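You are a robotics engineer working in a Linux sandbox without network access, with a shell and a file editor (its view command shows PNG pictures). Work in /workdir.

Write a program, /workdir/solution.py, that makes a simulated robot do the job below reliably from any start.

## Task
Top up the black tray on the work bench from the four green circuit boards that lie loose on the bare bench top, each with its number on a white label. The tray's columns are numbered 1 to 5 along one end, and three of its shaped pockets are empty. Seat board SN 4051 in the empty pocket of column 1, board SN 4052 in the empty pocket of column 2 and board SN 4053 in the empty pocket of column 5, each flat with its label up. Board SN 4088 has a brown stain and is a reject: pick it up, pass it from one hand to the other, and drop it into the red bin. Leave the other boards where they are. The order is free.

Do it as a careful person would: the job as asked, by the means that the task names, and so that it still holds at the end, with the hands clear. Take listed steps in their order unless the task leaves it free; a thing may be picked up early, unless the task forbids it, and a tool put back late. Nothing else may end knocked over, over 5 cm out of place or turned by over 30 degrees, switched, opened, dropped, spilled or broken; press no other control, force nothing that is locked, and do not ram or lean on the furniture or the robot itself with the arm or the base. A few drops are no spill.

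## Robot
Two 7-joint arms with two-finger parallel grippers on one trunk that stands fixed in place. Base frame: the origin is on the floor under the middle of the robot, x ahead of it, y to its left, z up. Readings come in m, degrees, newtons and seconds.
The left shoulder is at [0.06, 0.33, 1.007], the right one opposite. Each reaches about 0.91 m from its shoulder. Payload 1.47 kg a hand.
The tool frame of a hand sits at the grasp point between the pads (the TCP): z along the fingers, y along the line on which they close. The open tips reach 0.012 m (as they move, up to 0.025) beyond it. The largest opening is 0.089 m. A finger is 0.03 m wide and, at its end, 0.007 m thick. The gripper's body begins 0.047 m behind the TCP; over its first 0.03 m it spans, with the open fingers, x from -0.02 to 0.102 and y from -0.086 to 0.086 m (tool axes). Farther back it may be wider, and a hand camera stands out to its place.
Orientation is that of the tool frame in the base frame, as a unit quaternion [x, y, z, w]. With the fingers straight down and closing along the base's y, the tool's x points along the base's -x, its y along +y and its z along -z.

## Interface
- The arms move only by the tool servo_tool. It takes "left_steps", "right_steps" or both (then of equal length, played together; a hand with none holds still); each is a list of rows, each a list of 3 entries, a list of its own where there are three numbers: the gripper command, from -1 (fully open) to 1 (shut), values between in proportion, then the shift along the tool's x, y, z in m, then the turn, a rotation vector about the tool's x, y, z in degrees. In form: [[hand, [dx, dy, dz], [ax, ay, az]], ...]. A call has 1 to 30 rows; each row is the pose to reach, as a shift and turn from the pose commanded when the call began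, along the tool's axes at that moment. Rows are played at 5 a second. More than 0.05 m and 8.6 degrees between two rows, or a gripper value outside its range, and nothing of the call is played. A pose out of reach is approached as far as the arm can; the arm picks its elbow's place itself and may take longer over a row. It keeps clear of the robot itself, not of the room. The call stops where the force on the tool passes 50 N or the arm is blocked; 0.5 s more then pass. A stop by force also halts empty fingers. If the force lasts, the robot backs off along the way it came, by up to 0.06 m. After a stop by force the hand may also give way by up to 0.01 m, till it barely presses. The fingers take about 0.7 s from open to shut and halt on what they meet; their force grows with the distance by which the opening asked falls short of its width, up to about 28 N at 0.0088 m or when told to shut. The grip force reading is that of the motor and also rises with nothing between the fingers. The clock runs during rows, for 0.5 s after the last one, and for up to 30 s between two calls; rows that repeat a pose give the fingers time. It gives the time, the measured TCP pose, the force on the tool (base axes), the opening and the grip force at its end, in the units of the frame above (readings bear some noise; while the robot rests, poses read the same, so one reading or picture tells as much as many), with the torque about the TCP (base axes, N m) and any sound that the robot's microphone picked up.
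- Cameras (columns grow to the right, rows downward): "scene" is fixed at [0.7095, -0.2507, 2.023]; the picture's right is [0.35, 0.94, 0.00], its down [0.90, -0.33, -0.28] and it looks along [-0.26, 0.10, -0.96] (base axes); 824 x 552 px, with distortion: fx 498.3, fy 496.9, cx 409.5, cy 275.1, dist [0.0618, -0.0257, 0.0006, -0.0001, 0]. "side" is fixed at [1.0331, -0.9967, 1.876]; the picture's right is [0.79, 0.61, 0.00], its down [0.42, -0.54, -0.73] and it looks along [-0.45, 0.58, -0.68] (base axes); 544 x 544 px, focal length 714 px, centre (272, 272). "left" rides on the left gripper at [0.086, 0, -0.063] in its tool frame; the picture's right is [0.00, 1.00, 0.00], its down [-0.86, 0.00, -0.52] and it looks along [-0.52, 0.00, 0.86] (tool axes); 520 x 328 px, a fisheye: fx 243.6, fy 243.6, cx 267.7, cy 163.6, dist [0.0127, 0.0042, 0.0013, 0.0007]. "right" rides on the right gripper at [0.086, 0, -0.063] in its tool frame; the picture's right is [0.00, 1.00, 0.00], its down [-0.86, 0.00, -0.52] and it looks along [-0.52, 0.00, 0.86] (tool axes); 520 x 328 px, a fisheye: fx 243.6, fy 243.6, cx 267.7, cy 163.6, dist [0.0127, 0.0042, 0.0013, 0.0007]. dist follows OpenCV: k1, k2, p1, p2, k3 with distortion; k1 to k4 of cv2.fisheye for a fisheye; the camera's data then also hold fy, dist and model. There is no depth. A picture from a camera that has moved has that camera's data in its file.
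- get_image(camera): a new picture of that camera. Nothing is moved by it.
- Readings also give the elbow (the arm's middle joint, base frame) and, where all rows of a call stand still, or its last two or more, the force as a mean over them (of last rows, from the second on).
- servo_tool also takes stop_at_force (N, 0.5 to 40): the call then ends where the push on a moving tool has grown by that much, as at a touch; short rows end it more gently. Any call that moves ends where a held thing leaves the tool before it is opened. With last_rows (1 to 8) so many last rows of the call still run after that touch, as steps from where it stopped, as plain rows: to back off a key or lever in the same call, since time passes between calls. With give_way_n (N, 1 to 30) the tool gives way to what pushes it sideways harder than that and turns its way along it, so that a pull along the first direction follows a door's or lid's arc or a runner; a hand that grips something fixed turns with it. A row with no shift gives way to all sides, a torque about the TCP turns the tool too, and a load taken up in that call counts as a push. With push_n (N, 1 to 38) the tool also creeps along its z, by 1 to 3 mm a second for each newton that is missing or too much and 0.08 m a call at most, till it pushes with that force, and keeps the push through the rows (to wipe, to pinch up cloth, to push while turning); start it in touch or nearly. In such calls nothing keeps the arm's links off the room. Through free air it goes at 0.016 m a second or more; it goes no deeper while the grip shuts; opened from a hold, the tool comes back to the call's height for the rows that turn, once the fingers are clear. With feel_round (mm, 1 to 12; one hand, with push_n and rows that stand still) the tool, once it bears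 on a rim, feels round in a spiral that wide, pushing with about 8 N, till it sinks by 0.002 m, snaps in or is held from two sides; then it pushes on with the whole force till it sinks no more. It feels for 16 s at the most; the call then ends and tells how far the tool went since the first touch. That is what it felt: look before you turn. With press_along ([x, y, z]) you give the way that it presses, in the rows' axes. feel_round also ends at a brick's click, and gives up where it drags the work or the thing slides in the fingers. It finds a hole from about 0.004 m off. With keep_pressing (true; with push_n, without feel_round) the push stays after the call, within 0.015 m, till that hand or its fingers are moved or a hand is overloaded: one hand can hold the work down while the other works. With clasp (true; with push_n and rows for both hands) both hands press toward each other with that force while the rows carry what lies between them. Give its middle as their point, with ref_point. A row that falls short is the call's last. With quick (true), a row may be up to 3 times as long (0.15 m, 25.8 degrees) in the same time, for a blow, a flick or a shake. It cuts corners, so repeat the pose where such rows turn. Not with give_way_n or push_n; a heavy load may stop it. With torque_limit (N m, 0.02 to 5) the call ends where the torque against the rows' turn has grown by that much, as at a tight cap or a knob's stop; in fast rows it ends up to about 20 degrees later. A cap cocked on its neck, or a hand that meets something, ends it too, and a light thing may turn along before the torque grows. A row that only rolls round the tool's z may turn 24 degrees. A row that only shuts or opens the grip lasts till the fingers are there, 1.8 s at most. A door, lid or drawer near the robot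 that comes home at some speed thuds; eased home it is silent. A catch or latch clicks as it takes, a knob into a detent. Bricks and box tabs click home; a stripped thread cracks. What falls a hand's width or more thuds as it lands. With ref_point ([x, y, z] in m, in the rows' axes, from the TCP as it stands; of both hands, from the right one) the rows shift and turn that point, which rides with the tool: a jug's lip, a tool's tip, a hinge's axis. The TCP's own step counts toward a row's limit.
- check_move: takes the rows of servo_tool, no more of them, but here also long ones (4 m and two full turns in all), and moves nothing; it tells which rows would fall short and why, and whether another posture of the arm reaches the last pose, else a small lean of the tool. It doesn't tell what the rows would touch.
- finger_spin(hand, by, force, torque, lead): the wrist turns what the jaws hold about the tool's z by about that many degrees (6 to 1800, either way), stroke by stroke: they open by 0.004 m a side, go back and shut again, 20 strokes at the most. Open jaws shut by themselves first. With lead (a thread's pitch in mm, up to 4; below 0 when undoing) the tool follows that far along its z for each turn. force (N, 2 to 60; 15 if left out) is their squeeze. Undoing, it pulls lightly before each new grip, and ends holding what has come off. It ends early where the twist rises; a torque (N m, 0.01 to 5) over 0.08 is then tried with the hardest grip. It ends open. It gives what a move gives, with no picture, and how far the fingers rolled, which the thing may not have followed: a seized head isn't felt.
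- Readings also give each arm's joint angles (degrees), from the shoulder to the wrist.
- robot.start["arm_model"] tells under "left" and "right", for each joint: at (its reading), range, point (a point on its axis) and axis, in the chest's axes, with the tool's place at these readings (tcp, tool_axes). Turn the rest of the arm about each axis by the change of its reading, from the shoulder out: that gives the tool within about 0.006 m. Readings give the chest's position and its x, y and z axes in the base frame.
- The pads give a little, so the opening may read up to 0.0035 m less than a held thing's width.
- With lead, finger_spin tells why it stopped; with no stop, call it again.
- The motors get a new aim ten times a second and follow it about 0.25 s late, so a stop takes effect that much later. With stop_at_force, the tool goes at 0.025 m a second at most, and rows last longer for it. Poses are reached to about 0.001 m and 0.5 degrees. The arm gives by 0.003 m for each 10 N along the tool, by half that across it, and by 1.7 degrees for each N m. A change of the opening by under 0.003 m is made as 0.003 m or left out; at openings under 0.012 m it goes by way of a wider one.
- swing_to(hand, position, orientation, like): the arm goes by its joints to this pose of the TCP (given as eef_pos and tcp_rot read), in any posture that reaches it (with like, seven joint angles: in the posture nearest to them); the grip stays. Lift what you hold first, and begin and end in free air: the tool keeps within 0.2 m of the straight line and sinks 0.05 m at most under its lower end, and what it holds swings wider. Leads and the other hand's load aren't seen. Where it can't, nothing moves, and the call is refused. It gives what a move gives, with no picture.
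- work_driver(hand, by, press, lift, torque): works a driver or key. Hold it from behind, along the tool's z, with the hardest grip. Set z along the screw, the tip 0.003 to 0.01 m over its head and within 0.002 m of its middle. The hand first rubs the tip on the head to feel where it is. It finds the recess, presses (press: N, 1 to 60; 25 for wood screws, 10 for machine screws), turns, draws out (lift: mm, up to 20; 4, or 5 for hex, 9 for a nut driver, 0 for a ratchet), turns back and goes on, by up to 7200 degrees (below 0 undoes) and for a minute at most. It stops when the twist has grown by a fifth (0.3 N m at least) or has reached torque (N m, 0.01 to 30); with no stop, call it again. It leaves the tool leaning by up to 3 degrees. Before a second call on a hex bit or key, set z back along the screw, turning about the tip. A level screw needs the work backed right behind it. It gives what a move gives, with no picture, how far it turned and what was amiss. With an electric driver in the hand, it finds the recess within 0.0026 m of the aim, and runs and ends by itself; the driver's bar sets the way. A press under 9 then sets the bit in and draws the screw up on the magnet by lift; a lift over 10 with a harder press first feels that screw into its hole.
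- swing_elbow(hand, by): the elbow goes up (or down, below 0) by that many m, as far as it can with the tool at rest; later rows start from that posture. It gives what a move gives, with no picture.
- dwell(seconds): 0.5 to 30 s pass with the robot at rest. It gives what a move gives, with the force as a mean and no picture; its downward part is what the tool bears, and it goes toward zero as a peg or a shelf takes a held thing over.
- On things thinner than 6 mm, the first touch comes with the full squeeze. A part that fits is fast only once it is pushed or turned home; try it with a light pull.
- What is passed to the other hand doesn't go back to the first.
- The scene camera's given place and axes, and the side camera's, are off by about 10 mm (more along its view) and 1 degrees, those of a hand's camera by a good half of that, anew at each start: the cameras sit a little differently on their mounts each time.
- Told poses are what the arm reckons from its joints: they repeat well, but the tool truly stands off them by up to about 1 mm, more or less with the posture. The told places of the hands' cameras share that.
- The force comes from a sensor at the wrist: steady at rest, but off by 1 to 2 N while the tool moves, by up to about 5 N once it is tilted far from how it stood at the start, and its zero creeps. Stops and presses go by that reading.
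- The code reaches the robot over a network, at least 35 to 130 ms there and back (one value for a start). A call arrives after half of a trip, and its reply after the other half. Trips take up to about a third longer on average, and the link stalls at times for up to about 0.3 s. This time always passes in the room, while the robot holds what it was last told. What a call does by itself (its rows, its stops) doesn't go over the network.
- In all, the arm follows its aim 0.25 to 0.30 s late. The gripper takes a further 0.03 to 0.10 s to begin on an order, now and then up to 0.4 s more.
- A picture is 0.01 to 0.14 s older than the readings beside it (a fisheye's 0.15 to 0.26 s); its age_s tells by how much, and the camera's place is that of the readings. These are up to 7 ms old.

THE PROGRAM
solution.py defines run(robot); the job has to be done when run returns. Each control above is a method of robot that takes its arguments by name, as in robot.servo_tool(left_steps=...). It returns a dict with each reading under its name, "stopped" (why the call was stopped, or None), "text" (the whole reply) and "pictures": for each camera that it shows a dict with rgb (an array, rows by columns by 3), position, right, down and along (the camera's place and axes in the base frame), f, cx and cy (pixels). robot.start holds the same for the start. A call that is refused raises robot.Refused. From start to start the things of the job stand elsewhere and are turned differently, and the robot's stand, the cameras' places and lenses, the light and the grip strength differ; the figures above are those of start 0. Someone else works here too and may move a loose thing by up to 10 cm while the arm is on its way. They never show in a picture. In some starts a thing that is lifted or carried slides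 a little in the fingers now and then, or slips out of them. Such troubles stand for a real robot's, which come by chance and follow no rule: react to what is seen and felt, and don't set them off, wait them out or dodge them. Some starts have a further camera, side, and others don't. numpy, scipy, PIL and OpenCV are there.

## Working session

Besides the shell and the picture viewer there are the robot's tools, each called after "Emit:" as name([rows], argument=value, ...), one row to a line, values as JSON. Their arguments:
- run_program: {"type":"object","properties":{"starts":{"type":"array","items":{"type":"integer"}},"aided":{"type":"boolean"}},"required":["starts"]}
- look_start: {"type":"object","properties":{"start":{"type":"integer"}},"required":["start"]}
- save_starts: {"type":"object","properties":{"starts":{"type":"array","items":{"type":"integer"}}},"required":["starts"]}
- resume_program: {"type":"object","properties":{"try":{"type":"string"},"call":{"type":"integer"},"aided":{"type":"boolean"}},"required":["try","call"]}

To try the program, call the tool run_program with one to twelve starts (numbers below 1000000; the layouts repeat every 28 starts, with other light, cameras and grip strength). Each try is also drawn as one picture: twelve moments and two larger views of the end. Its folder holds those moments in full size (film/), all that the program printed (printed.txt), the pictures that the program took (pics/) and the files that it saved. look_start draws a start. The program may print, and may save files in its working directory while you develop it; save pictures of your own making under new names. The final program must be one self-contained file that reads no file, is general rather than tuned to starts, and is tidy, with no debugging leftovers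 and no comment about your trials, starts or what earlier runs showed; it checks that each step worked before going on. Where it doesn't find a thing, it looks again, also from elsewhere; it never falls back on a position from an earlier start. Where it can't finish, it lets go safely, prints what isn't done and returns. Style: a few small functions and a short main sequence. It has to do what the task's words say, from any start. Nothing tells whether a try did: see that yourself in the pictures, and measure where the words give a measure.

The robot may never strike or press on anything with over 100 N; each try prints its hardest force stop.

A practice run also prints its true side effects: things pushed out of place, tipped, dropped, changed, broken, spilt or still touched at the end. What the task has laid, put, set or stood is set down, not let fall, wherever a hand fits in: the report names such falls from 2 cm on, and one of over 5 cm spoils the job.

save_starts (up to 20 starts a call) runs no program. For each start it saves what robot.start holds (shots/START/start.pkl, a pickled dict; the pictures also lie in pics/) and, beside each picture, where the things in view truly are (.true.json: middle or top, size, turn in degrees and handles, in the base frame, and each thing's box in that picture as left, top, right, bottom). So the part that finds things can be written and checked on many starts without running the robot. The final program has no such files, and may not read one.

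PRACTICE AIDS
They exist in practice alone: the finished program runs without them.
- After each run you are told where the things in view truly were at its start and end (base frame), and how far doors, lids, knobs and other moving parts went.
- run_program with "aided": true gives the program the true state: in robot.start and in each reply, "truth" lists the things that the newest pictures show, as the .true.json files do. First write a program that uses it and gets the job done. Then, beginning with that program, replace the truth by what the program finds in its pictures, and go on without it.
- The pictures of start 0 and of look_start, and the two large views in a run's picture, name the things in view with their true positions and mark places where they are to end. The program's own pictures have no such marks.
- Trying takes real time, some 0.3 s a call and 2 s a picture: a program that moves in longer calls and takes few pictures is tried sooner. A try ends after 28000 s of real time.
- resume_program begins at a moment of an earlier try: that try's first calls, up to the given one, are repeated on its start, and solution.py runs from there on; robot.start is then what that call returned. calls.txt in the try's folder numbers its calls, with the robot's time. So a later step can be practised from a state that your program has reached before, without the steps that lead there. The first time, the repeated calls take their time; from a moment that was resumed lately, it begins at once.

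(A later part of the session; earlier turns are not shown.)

```bash
cd /workdir; ls; ls dev; cat dev/mk.sh; wc -l dev/p?.py; cat dev/w.py
```

```text
dev
pics
runs
shots
solution.py
start0
base.py
c0.npy
cal1.py
cal2.py
cal3.py
cal4.py
expl.py
final.py
he.py
kin.py
labels.pkl
lib.py
means.pkl
mk.sh
p0.py
p1.py
p2.py
p3.py
p4.py
p5.py
t_35.py
t_b.py
t_cl.py
t_d.py
t_f.py
t_fing.py
t_fing2.py
t_fit.py
t_free.py
t_g.py
t_hand.py
t_ik.py
t_l.py
t_l2.py
t_l3.py
t_list.py
t_list2.py
t_p.py
t_plan.py
t_s.py
t_spot.py
t_t.py
t_top.py
t_top2.py
t_v.py
t_why.py
util.py
v
v1
w.py
x1.py
x2.py
x3.py
x4.py
cd /workdir/dev; cat p0.py p1.py p2.py p3.py p4.py p5.py > final.py; cat final.py w.py > ../solution.py; python -m pyflakes final.py 2>/dev/null; wc -l final.py
   64 dev/p0.py
  193 dev/p1.py
  220 dev/p2.py
  146 dev/p3.py
  138 dev/p4.py
  317 dev/p5.py
 1078 total


# ---- development only
import pickle, sys
LOG, EV = [], []
_run, _look, _call, _swing, _plan, _align, _hold = run, Arm.look, Arm.call, Arm.swing, Job.plan, Job.align, Job.check_hold
def _six(T): return np.r_[T[:3, 3] * 1000, turn_of(T)].round(1)
def _who(): 
    f, names = sys._getframe(2), []
    while f and len(names) < 6: names.append(f.f_code.co_name); f = f.f_back
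    return [n for n in names if not n.startswith('_') and n not in ('look', 'call', 'move', '<genexpr>')]
def ev(arm, *a): EV.append(f"{arm.readings['time_s']:6.1f} " + ' '.join(map(str, a))); open('events.txt', 'w').write('\n'.join(EV) + '\n')
class _Robot:
    def __init__(s, r): s.r = r
    def __getattr__(s, k): return getattr(s.r, k)
    def get_image(s, camera):
        s.last = s.r.get_image(camera=camera)
        if camera == 'scene': LOG.append(('scene', 'scene', s.last['pictures']['scene'], {}, s.last.get('truth')))
        return s.last
def _l(self):
    v = _look(self)
    LOG.append((_who()[0], self.name, v.lens, {'mount': self.mount, 'held': self.held, 'tray': JOB[0].bench.tray, 'who': _who(), **{k: x for k, x in self.readings.items() if k not in ('pictures', 'truth', 'text', 'arm_model')}}, self.robot.last.get('truth')))
    ev(self, 'look', len(LOG) - 1, self.name, _who()[:2], 'gauged', round(self.gauged, 2))
    return v
def _c(self, method, **kw):
    try: s = _call(self, method, **kw)
    finally:
        r = self.readings
        if r['stopped'] or 'heard' in r['text'] or 'sound' in r['text']: ev(self, 'STOP', self.name, _who()[:3], r['stopped'], self.read('contact_force'), self.read('eef_pos'), [l for l in r['text'].split('\n') if 'sound' in l or 'heard' in l])
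    if _who()[0] == 'set_opening': ev(self, 'opening', self.name, self.read('opening'), self.read('contact_force'))
    return s
def _s(self, goal): ev(self, 'SWING', self.name, self.polar(self.tool).round(2), self.polar(goal).round(2), self.read('joint angles')); print('SWING'); _swing(self, goal)
def _p(self, board, number):
    arm, grip, width = _plan(self, board, number)
    ev(arm, 'plan', number, arm.name, 'board', _six(board), 'yaw', round(heading(grip)), 'lean', round(np.degrees(np.arcsin(grip[2, 0]))))
    print(number, arm.name, round(heading(grip)), round(np.degrees(np.arcsin(grip[2, 0]))), round(arm.readings['time_s']))
    return arm, grip, width
def _a(self, arm, number):
    x = _align(self, arm, number); ev(arm, 'align', _six(x)); return x
def _h(self, arm):
    old = arm.held; v = _hold(self, arm); ev(arm, 'hold change', _six(inv(old) @ arm.held), 'share', round(v.fit(BOARD_EDGES, arm.tool @ arm.held, [1] * 6, (2,))[1], 2)); return v
_read, _init, JOB = read_label, Job.__init__, []
def read_label(view, board):
    m = _read(view, board); ev(JOB[0].arms[0], 'read', (m - m.min()).round(2)); return m
def _i(self, robot): _init(self, robot); JOB.append(self)
_T = Trouble.__init__
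def _t(self, msg): _T(self, msg); ev(JOB[0].arms[0], 'TROUBLE', msg)
Arm.look, Arm.call, Arm.swing, Job.plan, Job.align, Job.check_hold, Job.__init__, Trouble.__init__ = _l, _c, _s, _p, _a, _h, _i, _t
def run(robot):
    np.set_printoptions(suppress=True, linewidth=200)
    try: _run(_Robot(robot))
    finally: pickle.dump(LOG, open('log.pkl', 'wb'))
```

```bash
cd /workdir/dev; cat p0.py p1.py p2.py
```

```text
import collections
import functools
import itertools

import cv2
import numpy as np
from scipy.ndimage import gaussian_filter1d
from scipy.spatial.transform import Rotation

COLUMNS, REJECT = {"4051": 1, "4052": 2, "4053": 5}, "4088"
NUMBERS = [*COLUMNS, REJECT]
UP = np.array([0.0, 0.0, 1.0])


class Trouble(Exception):
    """A step did not work."""


# ---------------------------------------------------------------- poses

def pose(at=(0, 0, 0), turn=(0, 0, 0)):
    """4 x 4 pose from a place and a rotation vector in degrees."""
    out = np.eye(4)
    out[:3, :3] = Rotation.from_rotvec(turn, degrees=True).as_matrix()
    out[:3, 3] = at
    return out


def frame_of(x, y, z, at):
    return np.vstack([np.column_stack([x, y, z, at]), [0, 0, 0, 1]])


def turn_of(frame):
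    return Rotation.from_matrix(frame[:3, :3]).as_rotvec(degrees=True)


def heading(frame):
    return np.degrees(np.arctan2(frame[1, 0], frame[0, 0]))


def carry(frame, points):
    return np.asarray(points) @ frame[:3, :3].T + frame[:3, 3]


def carry_each(frames, points):
    return np.array([carry(frame, points) for frame in frames])


def gap(one, other):
    """Distance (m) and angle (degrees) between two poses."""
    step = inv(one) @ other
    return norm(step[:3, 3]), norm(turn_of(step))


def near(one, other, distance, angle):
    return np.all(np.less(gap(one, other), (distance, angle)))


def pointing_down(yaw, lean=0.0):
    """Tool turned so that its x has this heading; a lean lifts the camera's side."""
    return pose(turn=(0, 0, yaw)) @ pose(turn=(180, 0, 0)) @ pose(turn=(0, lean, 0))


inv, norm = np.linalg.inv, np.linalg.norm

# ---------------------------------------------------------------- moving

BENCH_HEIGHT, HEADROOM = 0.88, 0.11


def batches(path):
    return np.array_split(path, len(path) // 25 + 1)


def overhead(tools, room=HEADROOM):
    """The poses, each raised till the whole hand is above all that stands about."""
    tools = np.array(tools)
    tools[:, 2, 3] += (BENCH_HEIGHT + room - carry_each(tools, hand_points(0.04))[..., 2].min(1)).clip(0)
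    return tools


class Arm:
    """One arm: its readings, what it can reach, and its moves."""

    def __init__(self, robot, readings, bench, name):
        self.robot, self.readings, self.bench, self.name = robot, readings, bench, name
        model = robot.start["arm_model"][name]
        chest = frame_of(*robot.start["chest axes"], robot.start["chest position"])
        self.rest = np.radians(model["at"])
        self.limit = np.radians(model["range"]) + np.radians([8, -8])
        self.points = carry(chest, model["point"])
        axes = np.array(model["axis"]) @ chest[:3, :3].T
        self.axes = axes / norm(axes, axis=1, keepdims=True)
        self.home = chest @ frame_of(*model["tool_axes"], model["tcp"])
        self.shoulder, self.sense = self.points[0], self.axes[0, 2]
        self.grip, self.held, self.took_at = -1.0, None, None
        self.mount, self.gauged = np.eye(4), 0.0

    def read(self, what):
        return np.array(self.readings[f"{self.name}_{what}"])

    @property
    def tool(self):
        return pose(self.read("eef_pos"), Rotation.from_quat(self.read("tcp_rot")).as_rotvec(degrees=True))

    def polar(self, frame):
        """A tool pose as bearing, distance, height, two tilts and spin about the shoulder."""
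        x, y = frame[:2, 3] - self.shoulder[:2]
        bearing = np.degrees(np.arctan2(y, x))
        local = pose(turn=-bearing * UP) @ frame
        axis = np.cross(local[:3, 2], UP)
        tilt = axis / (norm(axis) + 1e-9) * np.degrees(np.arctan2(norm(axis), -local[2, 2]))
        return np.array([bearing, np.hypot(x, y), frame[2, 3], *tilt[:2], heading(pose(turn=-tilt) @ local)])

    def placed(self, bearing, distance, height, roll, pitch, spin):
        return pose((*self.shoulder[:2], height), bearing * UP) @ pose((distance, 0, 0), (roll, pitch, 0)) @ pointing_down(spin)

    def forward(self, joints):
        """Tool poses, joint places and joint axes for rows of joint angles."""
        frame = np.tile(np.eye(4), (len(joints), 1, 1))
        places, axes = [], []
        for point, axis, angle in zip(self.points, self.axes, (joints - self.rest).T):
            places.append(frame[:, :3, :3] @ point + frame[:, :3, 3])
            axes.append(frame[:, :3, :3] @ axis)
            link = np.tile(np.eye(4), (len(joints), 1, 1))
            link[:, :3, :3] = Rotation.from_rotvec(angle[:, None] * axis).as_matrix()
            link[:, :3, 3] = point - link[:, :3, :3] @ point
            frame = frame @ link
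        return frame @ self.home, np.stack(places, 1), np.stack(axes, 1)

    def solve(self, goals, joints):
        """Joint angles near the given ones that reach the goals, and whether they do."""
        for _ in range(20):
            tools, places, axes = self.forward(joints)
            twist = Rotation.from_matrix(goals[:, :3, :3] @ tools[:, :3, :3].transpose(0, 2, 1)).as_rotvec()
            error = np.hstack([goals[:, :3, 3] - tools[:, :3, 3], 0.2 * twist])
            slope = np.concatenate([np.cross(axes, tools[:, None, :3, 3] - places), 0.2 * axes], 2)
            pull = (slope @ error[..., None])[..., 0]
            slope[((joints <= self.limit[:, 0]) & (pull < 0)) | ((joints >= self.limit[:, 1]) & (pull > 0))] = 0
            step = (slope @ np.linalg.solve(slope.transpose(0, 2, 1) @ slope + 2e-4 * np.eye(6), error[..., None]))[..., 0]
            joints = np.clip(joints + step / np.maximum(1, np.abs(step).max(1, keepdims=True) / 0.4), *self.limit.T)
        return joints, norm(error, axis=1) < 5e-4

    def postures(self, goals):
        """For each goal, how awkward its easiest elbow-up posture is (infinite if there is none), and that posture."""
        seeds = [[self.sense * bearing - swivel, 30, swivel, 80, 0, 80, -self.sense * turn]
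                 for bearing, *_, spin in map(self.polar, goals) for swivel in (-40, 0, 40) for turn in (spin, -spin)]
        joints, reached = self.solve(np.repeat(goals, 6, 0), np.radians(seeds))
        elbow = self.forward(joints)[1][:, 3, 2] - self.shoulder[2]
        room = np.minimum(joints - self.limit[:, 0], self.limit[:, 1] - joints).min(1)
        cost = 4 * np.maximum(0, 0.3 - room) + 3 * np.maximum(0, 0.9 - joints[:, 3]) + 0.3 * np.abs(joints[:, [2, 4]]).sum(1)
        cost = np.where(reached & (elbow > 0.08) & (joints[:, 3] > 0.52), cost, np.inf).reshape(-1, 6)
        return cost.min(1), np.degrees(joints[6 * np.arange(len(cost)) + cost.argmin(1)])

    def effort(self, tools):
        """How awkward it is to come down to each of these poses."""
        return self.postures(np.vstack([tools, overhead(tools)]))[0].reshape(2, -1).sum(0)

    def call(self, method, **arguments):
        reply = getattr(self.robot, method)(**arguments)
        self.readings.update(reply)
        if self.held is not None:
            self.bench.last_place = (self.tool @ self.held)[:3, 3]
            if self.read("opening") < 0.008 or "left the tool" in str(reply["stopped"]):
                self.held = None
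                raise Trouble(f"the board slipped out of the {self.name} hand")
        return reply["stopped"]

    def rows(self, path):
        ways = inv(self.tool) @ np.array(path)
        return {f"{self.name}_steps": [[self.grip, way[:3, 3].tolist(), turn_of(way).tolist()] for way in ways]}

    def move(self, goal, touch=None, **options):
        """Straight move; with touch it goes slowly and ends at that force. Tells whether it got there."""
        start = self.tool
        way = inv(start) @ goal
        count = int(max(norm(way[:3, 3]) / (0.005 if touch else 0.025), norm(turn_of(way)) / 6)) + 1
        path = [start @ pose(way[:3, 3] * k, turn_of(way) * k) for k in np.arange(1, count + 1) / count] + [goal]
        if touch:
            options["stop_at_force"] = touch
        return not any(self.call("servo_tool", **self.rows(part), **options) for part in batches(path))

    def set_opening(self, width):
        self.grip = float(np.clip(1 - width / 0.0445, -1, 1))
        self.call("servo_tool", **self.rows([self.tool] * 2))

    def take(self, board, width):
        self.set_opening(0)
        if abs(self.read("opening") - width) > 0.004:
            raise Trouble(f"the {self.name} hand missed the board")
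        self.held, self.took_at = inv(self.tool) @ board, self.tool

    def release(self, by=0.01):
        self.held = None
        self.set_opening(self.read("opening") + by)

    def arc(self, goal, via):
        """A way round the shoulder that keeps the last joint in its range: high and drawn in when empty, else low."""
        start, end = self.polar(self.tool), self.polar(goal)
        for place, last_joint in ((start, self.read("joint angles")[6]), (end, self.postures([goal])[1][0, 6])):
            place[5] -= 360 * np.round((place[5] + self.sense * last_joint) / 360)
        done = np.linspace(np.zeros(6), np.ones(6), 200)
        if self.held is None:
            early, late = (slice(1, 5), 0) if end[1] < start[1] else (0, slice(1, 5))
            done[:, early], done[:, late] = 1 - (1 - done[:, early]) ** 2.5, done[:, late] ** 2.5
        path = np.array([self.placed(*between) for between in start + done * (end - start)])
        return overhead(path) if self.held is None else self.bench.low_way(path, self.held, via)

    def travel(self, goal, via=None):
        """Up, and across to above the goal."""
        path = self.arc(goal, via)
        if not near(self.tool, path[0], 0.003, 1):
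            self.move(path[0])
        if near(self.tool, path[-1], 0.003, 1):
            return
        rows = np.cumsum([np.max(np.divide(gap(one, other), (0.032, 6))) for one, other in zip(path, path[1:])])
        for part in batches([*path[1:][np.diff(rows.astype(int), prepend=0) > 0], path[-1], path[-1]]):
            if "every row is in reach" not in self.robot.check_move(**self.rows(part))["text"]:
                self.swing(path[-1])
                break
            if self.call("servo_tool", **self.rows(part)):
                break
        if not near(self.tool, path[-1], 0.01, 3):
            raise Trouble(f"the {self.name} hand did not get there")

    def swing(self, goal):
        """Goes by the joints, high up, where no smooth way leads to the goal."""
        start, end = overhead([self.tool, goal], HEADROOM + 0.08)
        self.move(start)
        self.call("swing_to", hand=self.name, position=end[:3, 3].tolist(),
                  orientation=Rotation.from_matrix(end[:3, :3]).as_quat().tolist(), like=self.postures([end])[1][0].tolist())
        self.move(goal)

    def reach(self, goal):
        """Travels and comes gently down to the goal."""
        self.travel(goal)
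        if not near(self.tool, goal, 0.002, 1) and not self.move(goal, touch=4) and not near(self.tool, goal, 0.004, 3):
            raise Trouble(f"something is in the {self.name} hand's way")

    def look(self):
        """A picture of the hand's camera, whose mount is gauged by where it shows the open fingers."""
        picture = self.robot.get_image(camera=self.name)["pictures"][self.name]
        view, opening = View(picture), self.read("opening")
        if opening > 0.085:
            fingers, share = view.fit(finger_edges(opening), self.tool, [6, 6, 6, 0.3, 0.3, 0.6], (20, 12, 6, 3, 2))
            if share > self.gauged:
                self.mount, self.gauged = inv(view.camera) @ self.tool @ inv(fingers) @ view.camera, share
        view.camera = view.camera @ self.mount
        view.hide(self.tool, hand_blocks(opening)[:4])
        return view

    def check_hold(self):
        """Measures how the board sits in the fingers; gives the picture."""
        view, pivot = self.look(), pose((0, 0, 0.02))
        guesses = [self.tool @ pivot @ pose(turn=(0, droop, 0)) @ inv(pivot) @ self.held for droop in (0, -10, 10, -22, 22)]
        self.held = inv(self.tool) @ fit_board(view, guesses)
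        return view

# ---------------------------------------------------------------- shapes

LIGHT, GREEN = np.array([0.3, 0.4, 0.3]), np.array([-1.0, 2.0, -1.0])
BOARD, TRAY, BIN = (0.092, 0.058, 0.0136), (0.58, 0.42, 0.075), (0.16, 0.115, 0.06)
BOARD_CORNERS = np.array(list(itertools.product((-0.5, 0, 0.5), (-0.5, 0.5), (0, 1)))) * BOARD
PCB, CONNECTOR = 0.0016, (-0.035, -0.01)
OUTLINE = [(46, -29), (46, 29), (-13, 29), (-13, 10), (-46, 10), (-46, -29)]
POCKET = [(48.3, -31), (48.3, 31), (-16, 31), (-16, 12), (-48.3, 12), (-48.3, -31)]
PLATE, SEAT = 0.014, 0.031
CELLS = {(row, column): pose((0.168 - 0.112 * row, 0.0735 * (column - 3), 0))
         for row in range(4) for column in range(1, 6)}


def rectangle(x0, x1, y0, y1):
    return [(x1, y0), (x1, y1), (x0, y1), (x0, y0)]


def disc(x, y, radius):
    return [(x + radius * np.cos(a), y + radius * np.sin(a)) for a in np.arange(8) * np.pi / 4]


# What is on a board: outline (mm), height (mm), brightness.
PARTS = {"label": (rectangle(31.8, 40.8, -5, 21), 1.7, 1.0),
         "pins": (rectangle(5.6, 19, -3.6, 9.8), 1.8, 0.95),
         "chip": (rectangle(7.1, 17.5, -2.1, 8.3), 2.6, 0.3),
         "coil": (rectangle(-9.5, -0.5, 14.8, 25.3), 5.0, 0.3),
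         "resistor": (rectangle(-8.6, -3.2, -19.7, -7.7), 3.0, 0.85),
         "diode": (rectangle(8.4, 14.8, 15.5, 23.7), 3.5, 0.85),
         "fuse": (rectangle(24.3, 28.3, -7.7, 0.3), 3.0, 0.85),
         "crystal": (rectangle(20, 28.3, 18.3, 22.5), 4.0, 0.95),
         "pad": (disc(41, -24, 3.1), 1.6, 0.85),
         "other pad": (disc(41, 24, 3.1), 1.6, 0.85),
         "can": (disc(18.6, -18.9, 5.5), 9.0, 0.8),
         "other can": (disc(34.3, -16.7, 5.5), 9.0, 0.8),
         "connector": (rectangle(-44.5, -25.5, -27.5, 7.5), 13.6, 0.25)}

# Digits as pen strokes, in tenths of a millimetre.
STROKES = {"0": [0, 18, 7, 14, 10, 5, 10, -5, 7, -14, 0, -18, -7, -14, -10, -5, -10, 5, -7, 14, 0, 18],
           "1": [-9, 11, 1, 18, 1, -17, -10, -17, 13, -17],
           "2": [-10, 11, -6, 17, 1, 18, 7, 16, 10, 9, 7, 2, -6, -9, -10, -17, 13, -17],
           "3": [-10, 11, -6, 17, 1, 18, 7, 16, 9, 9, 5, 2, -3, 1, 6, 0, 11, -8, 8, -15, 0, -18, -7, -16, -11, -10],
           "5": [11, 18, -7, 18, -9, 0, -3, 4, 5, 4, 10, -2, 11, -8, 7, -15, 0, -18, -7, -16, -11, -11],
           "8": [0, 1, 7, 4, 9, 10, 6, 16, 0, 18, -6, 16, -9, 10, -7, 4, 7, -1, 10, -8, 7, -15, 0, -18, -7, -15, -10, -8, -7, -1, 0, 1]}


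def edges(corners, height, colour, spacing, margin=0.0):
    """Rows of point, direction, outward normal and colour change along a flat polygon (mm)."""
    rows = []
    corners = np.array([(x, y, height) for x, y in corners]) / 1000
    for one, other in zip(corners, np.roll(corners, -1, 0)):
        length = norm(other - one) * 1000
        along = (other - one) / norm(other - one)
        count = max(1, round((length - 2 * margin) / spacing))
        for far in margin + (np.arange(count) + 0.5) / count * (length - 2 * margin):
            rows.append([one + along * far / 1000, along, np.cross(along, UP), colour])
    return np.array(rows)


def board_edges():
    rim = edges(OUTLINE, 1.6, -GREEN, 3.5, 1)
    rows = [rim[rim[:, 0, 0] > -0.02]]
    for name, colour in (("label", GREEN), ("pins", GREEN), ("chip", LIGHT), ("coil", LIGHT), ("resistor", GREEN),
                         ("diode", GREEN), ("fuse", GREEN), ("pad", np.array([-1.5, 0.5, 1])), ("other pad", np.array([-1.5, 0.5, 1]))):
        rows.append(edges(*PARTS[name][:2], colour, 3, 0.5))
    return np.vstack(rows)


def tray_edges():
    rim = edges(POCKET, 1000 * PLATE, 2 * LIGHT, 9, 5)
    rim = rim[rim[:, 0, 0] > -0.048]
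    return np.vstack([rim + [cell[:3, 3], [0] * 3, [0] * 3, [0] * 3] for cell in CELLS.values()])


def box_gap(points, frame, size, wall=np.inf):
    """How far the points keep from a box on the frame's plane, or from its walls: sideways, and upward."""
    local = carry(inv(frame), points)
    out = np.abs(local[..., :2]) - np.divide(size[:2], 2)
    beside = norm(out.clip(0), axis=-1) + out.max(-1).clip(max=0)
    return np.maximum(beside, -wall - beside), local[..., 2] - size[2]


def tip_reach(opening):
    """How far the finger tips stand beyond the TCP."""
    return np.sqrt(0.055 ** 2 - (opening / 2 - 0.009) ** 2) - 0.03


def finger_edges(opening):
    half, tip = opening / 2, tip_reach(opening) - 0.0027
    rows = []
    for side in (-1, 1):
        x, y, z = np.eye(3) * [1, side, 1]
        for k in np.linspace(0, 1, 6):
            rows += [[0.016 * x + (half + 0.0068) * y + (tip - 0.002 - 0.007 * k) * z, z, y, LIGHT],
                     [0.016 * x + (half + 0.0035 + 0.0025 * k) * y + tip * z, y, z, LIGHT],
                     [-0.0144 * x + (half + 0.0002) * y + (tip - 0.006 - 0.022 * k) * z, z, -y, LIGHT],
                     [(0.01 - 0.02 * k) * x + half * y + (tip + 0.00127) * z, x, -y, LIGHT]]
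    return np.array(rows)


def hand_blocks(opening):
    """The hand as convex blocks, each given by its corners in the tool frame; the fingers come first."""
    half, tip = opening / 2, tip_reach(opening)
    root = [(half, tip - 0.042), (half + 0.015, tip - 0.042)]
    finger = root + [(half, tip), (half + 0.009, tip)]
    link = root + [(0.051 + 0.8 * half, tip - 0.066 - 0.35 * half), (0.012, -0.08)]
    blocks = [[(x, side * y, z) for x in (-width, width) for y, z in section]
              for width, section in ((0.016, finger), (0.013, link)) for side in (-1, 1)]
    blocks.append([(x, y, z) for width, z in ((0.022, -0.047), (0.05, -0.22)) for x in (-width, width) for y in (-0.05, 0.05)])
    for x, z in (((-0.058, -0.03), (-0.08, -0.12)), ((0.07, 0.105), (-0.06, -0.1))):
        blocks.append(list(itertools.product(x, (-0.02, 0.02), z)))
    return np.array(blocks)


@functools.cache
def hand_points(opening):
    blocks = hand_blocks(opening)
    one, other = np.triu_indices(8, 1)
    return np.concatenate([blocks] + [blocks[:, one] * k + blocks[:, other] * (1 - k) for k in (0.3, 0.7)], 1).reshape(-1, 3)


BOARD_EDGES, BACK_EDGES, TRAY_EDGES = board_edges(), edges(OUTLINE, 0, -GREEN, 3.5, 1), tray_edges()


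# ---------------------------------------------------------------- seeing

class View:
    """A picture, its colour cast taken out, with its camera."""

    def __init__(self, picture, mount=np.eye(4)):
        self.lens = picture
        self.camera = frame_of(*(picture[key] for key in ("right", "down", "along", "position"))) @ mount
        rgb = picture["rgb"].astype(np.float32)
        light = rgb.mean(2)
        bright = (light > np.percentile(light, 50)) & (rgb.max(2) < 250)
        cast = np.median(rgb[bright] / light[bright, None], 0)
        self.rgb = rgb / (cast * np.percentile(light, 90)).astype(np.float32)
        self.clear = np.ones(light.shape, np.uint8)
        if picture.get("model") == "fisheye":
            rows, columns = np.indices(light.shape)
            self.clear[np.hypot(columns - picture["cx"], rows - picture["cy"]) > 1.02 * picture["f"]] = 0

    def project(self, points):
        x, y, z = np.moveaxis(carry(inv(self.camera), points), -1, 0)
        lens = self.lens
        k = lens.get("dist", np.zeros(5))
        if lens.get("model") == "fisheye":
            off = np.hypot(x, y) + 1e-9
            angle = np.arctan2(off, z)
            scale = angle * np.polyval([*k[::-1], 1], angle ** 2) / off
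            u, v = x * scale, y * scale
        else:
            x, y = x / z, y / z
            square = x * x + y * y
            scale = np.polyval([k[4], k[1], k[0], 1], np.minimum(square, 1.5))
            u = x * scale + 2 * k[2] * x * y + k[3] * (square + 2 * x * x)
            v = y * scale + 2 * k[3] * x * y + k[2] * (square + 2 * y * y)
        return np.stack([lens["cx"] + lens["f"] * u, lens["cy"] + lens.get("fy", lens["f"]) * v], -1)

    def hide(self, frame, blocks):
        """Marks what these blocks cover as unseen."""
        for block in blocks:
            hull = cv2.convexHull(self.project(carry(frame, block)).round().astype(np.int32))
            cv2.fillConvexPoly(self.clear, hull, 0)
            cv2.polylines(self.clear, [hull], True, 0, 5)

    def sample(self, pixels):
        """Colours at a grid of pixels, and whether they are seen."""
        pixels = pixels.astype(np.float32)
        return cv2.remap(self.rgb, pixels, None, cv2.INTER_CUBIC), cv2.remap(self.clear, pixels, None, cv2.INTER_NEAREST) > 0

    def faces(self, frame):
        return carry(inv(frame), self.camera[:3, 3])[2] > 0

    def sees(self, points):
        return self.sample(self.project(points)[None])[1][0]

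    def flat(self, frame, half, cell):
        """The picture as it lies on the frame's plane: columns along its x, rows along its y."""
        x, y = np.meshgrid(*(np.arange(-round(h / cell), round(h / cell) + 1) * cell for h in half))
        return self.sample(self.project(carry(frame, np.dstack([x, y, 0 * x]))))

    def edge_offsets(self, model, frame, reach):
        """For each edge point: its pixel normal, how far along it the edge is seen, its strength, whether in view."""
        at, ahead, outside = (self.project(carry(frame, model[:, 0] + 0.001 * way)) for way in (0, model[:, 1], model[:, 2]))
        along = (ahead - at) / norm(ahead - at, axis=1, keepdims=True)
        normal = along[:, ::-1] * [1, -1]
        size = ((outside - at) * normal).sum(1)
        normal *= np.sign(size)[:, None]
        steps = np.arange(-reach - 2, reach + 2.1, 0.5)
        line = at[:, None] + steps[:, None] * normal[:, None]
        colours = sum(self.sample(line + side * along[:, None])[0] for side in (-1, 0, 1)) / 3
        rise = np.gradient(gaussian_filter1d((colours @ model[:, 3, :, None])[..., 0], 1.5, mode="nearest"), axis=1)
        best = 3 + (rise * np.exp(-0.25 * (steps / reach) ** 2))[:, 3:-3].argmax(1)
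        before, peak, after = (rise[np.arange(len(at)), best + k] for k in (-1, 0, 1))
        offset = steps[best] + np.clip(0.25 * (after - before) / np.maximum(2 * peak - before - after, 1e-6), -0.5, 0.5)
        return normal, offset, peak, self.sample(at[None])[1][0] & (np.abs(size) > 0.2)

    def fit(self, model, guess, slack, reaches=(6, 4, 2.5, 2)):
        """The pose near the guess at which the model's edges lie on the picture's, and the share that do.

        slack: how far the guess may be off along (mm) and about (degrees) its axes."""
        def placed(change):
            return guess @ pose(change[:3] / 1000, change[3:])

        change = np.zeros(6)
        prior = np.diag(1 / np.square(slack))
        for reach in reaches:
            normal, offset, strength, seen = self.edge_offsets(model, placed(change), reach)
            if seen.sum() < 20:
                return guess, 0.0
            across = [(self.project(carry(placed(change + d), model[:, 0])) * normal).sum(1) for d in np.vstack([np.zeros(6), 0.1 * np.eye(6)])]
            slope = (np.array(across[1:]) - across[0]).T / 0.1
            trust = seen * np.clip(strength / 0.012 - 0.25, 0, 1)
            step = np.zeros(6)
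            for width in np.geomspace(reach, reach / 4, 8):
                weight = trust / (1 + ((offset - slope @ step) / width) ** 2) ** 2
                step = np.linalg.solve((slope.T * weight) @ slope + prior, (slope.T * weight) @ offset - prior @ change)
            change = change + step
        return placed(change), (trust * (np.abs(offset - slope @ step) < 0.9)).sum() / seen.sum()
```

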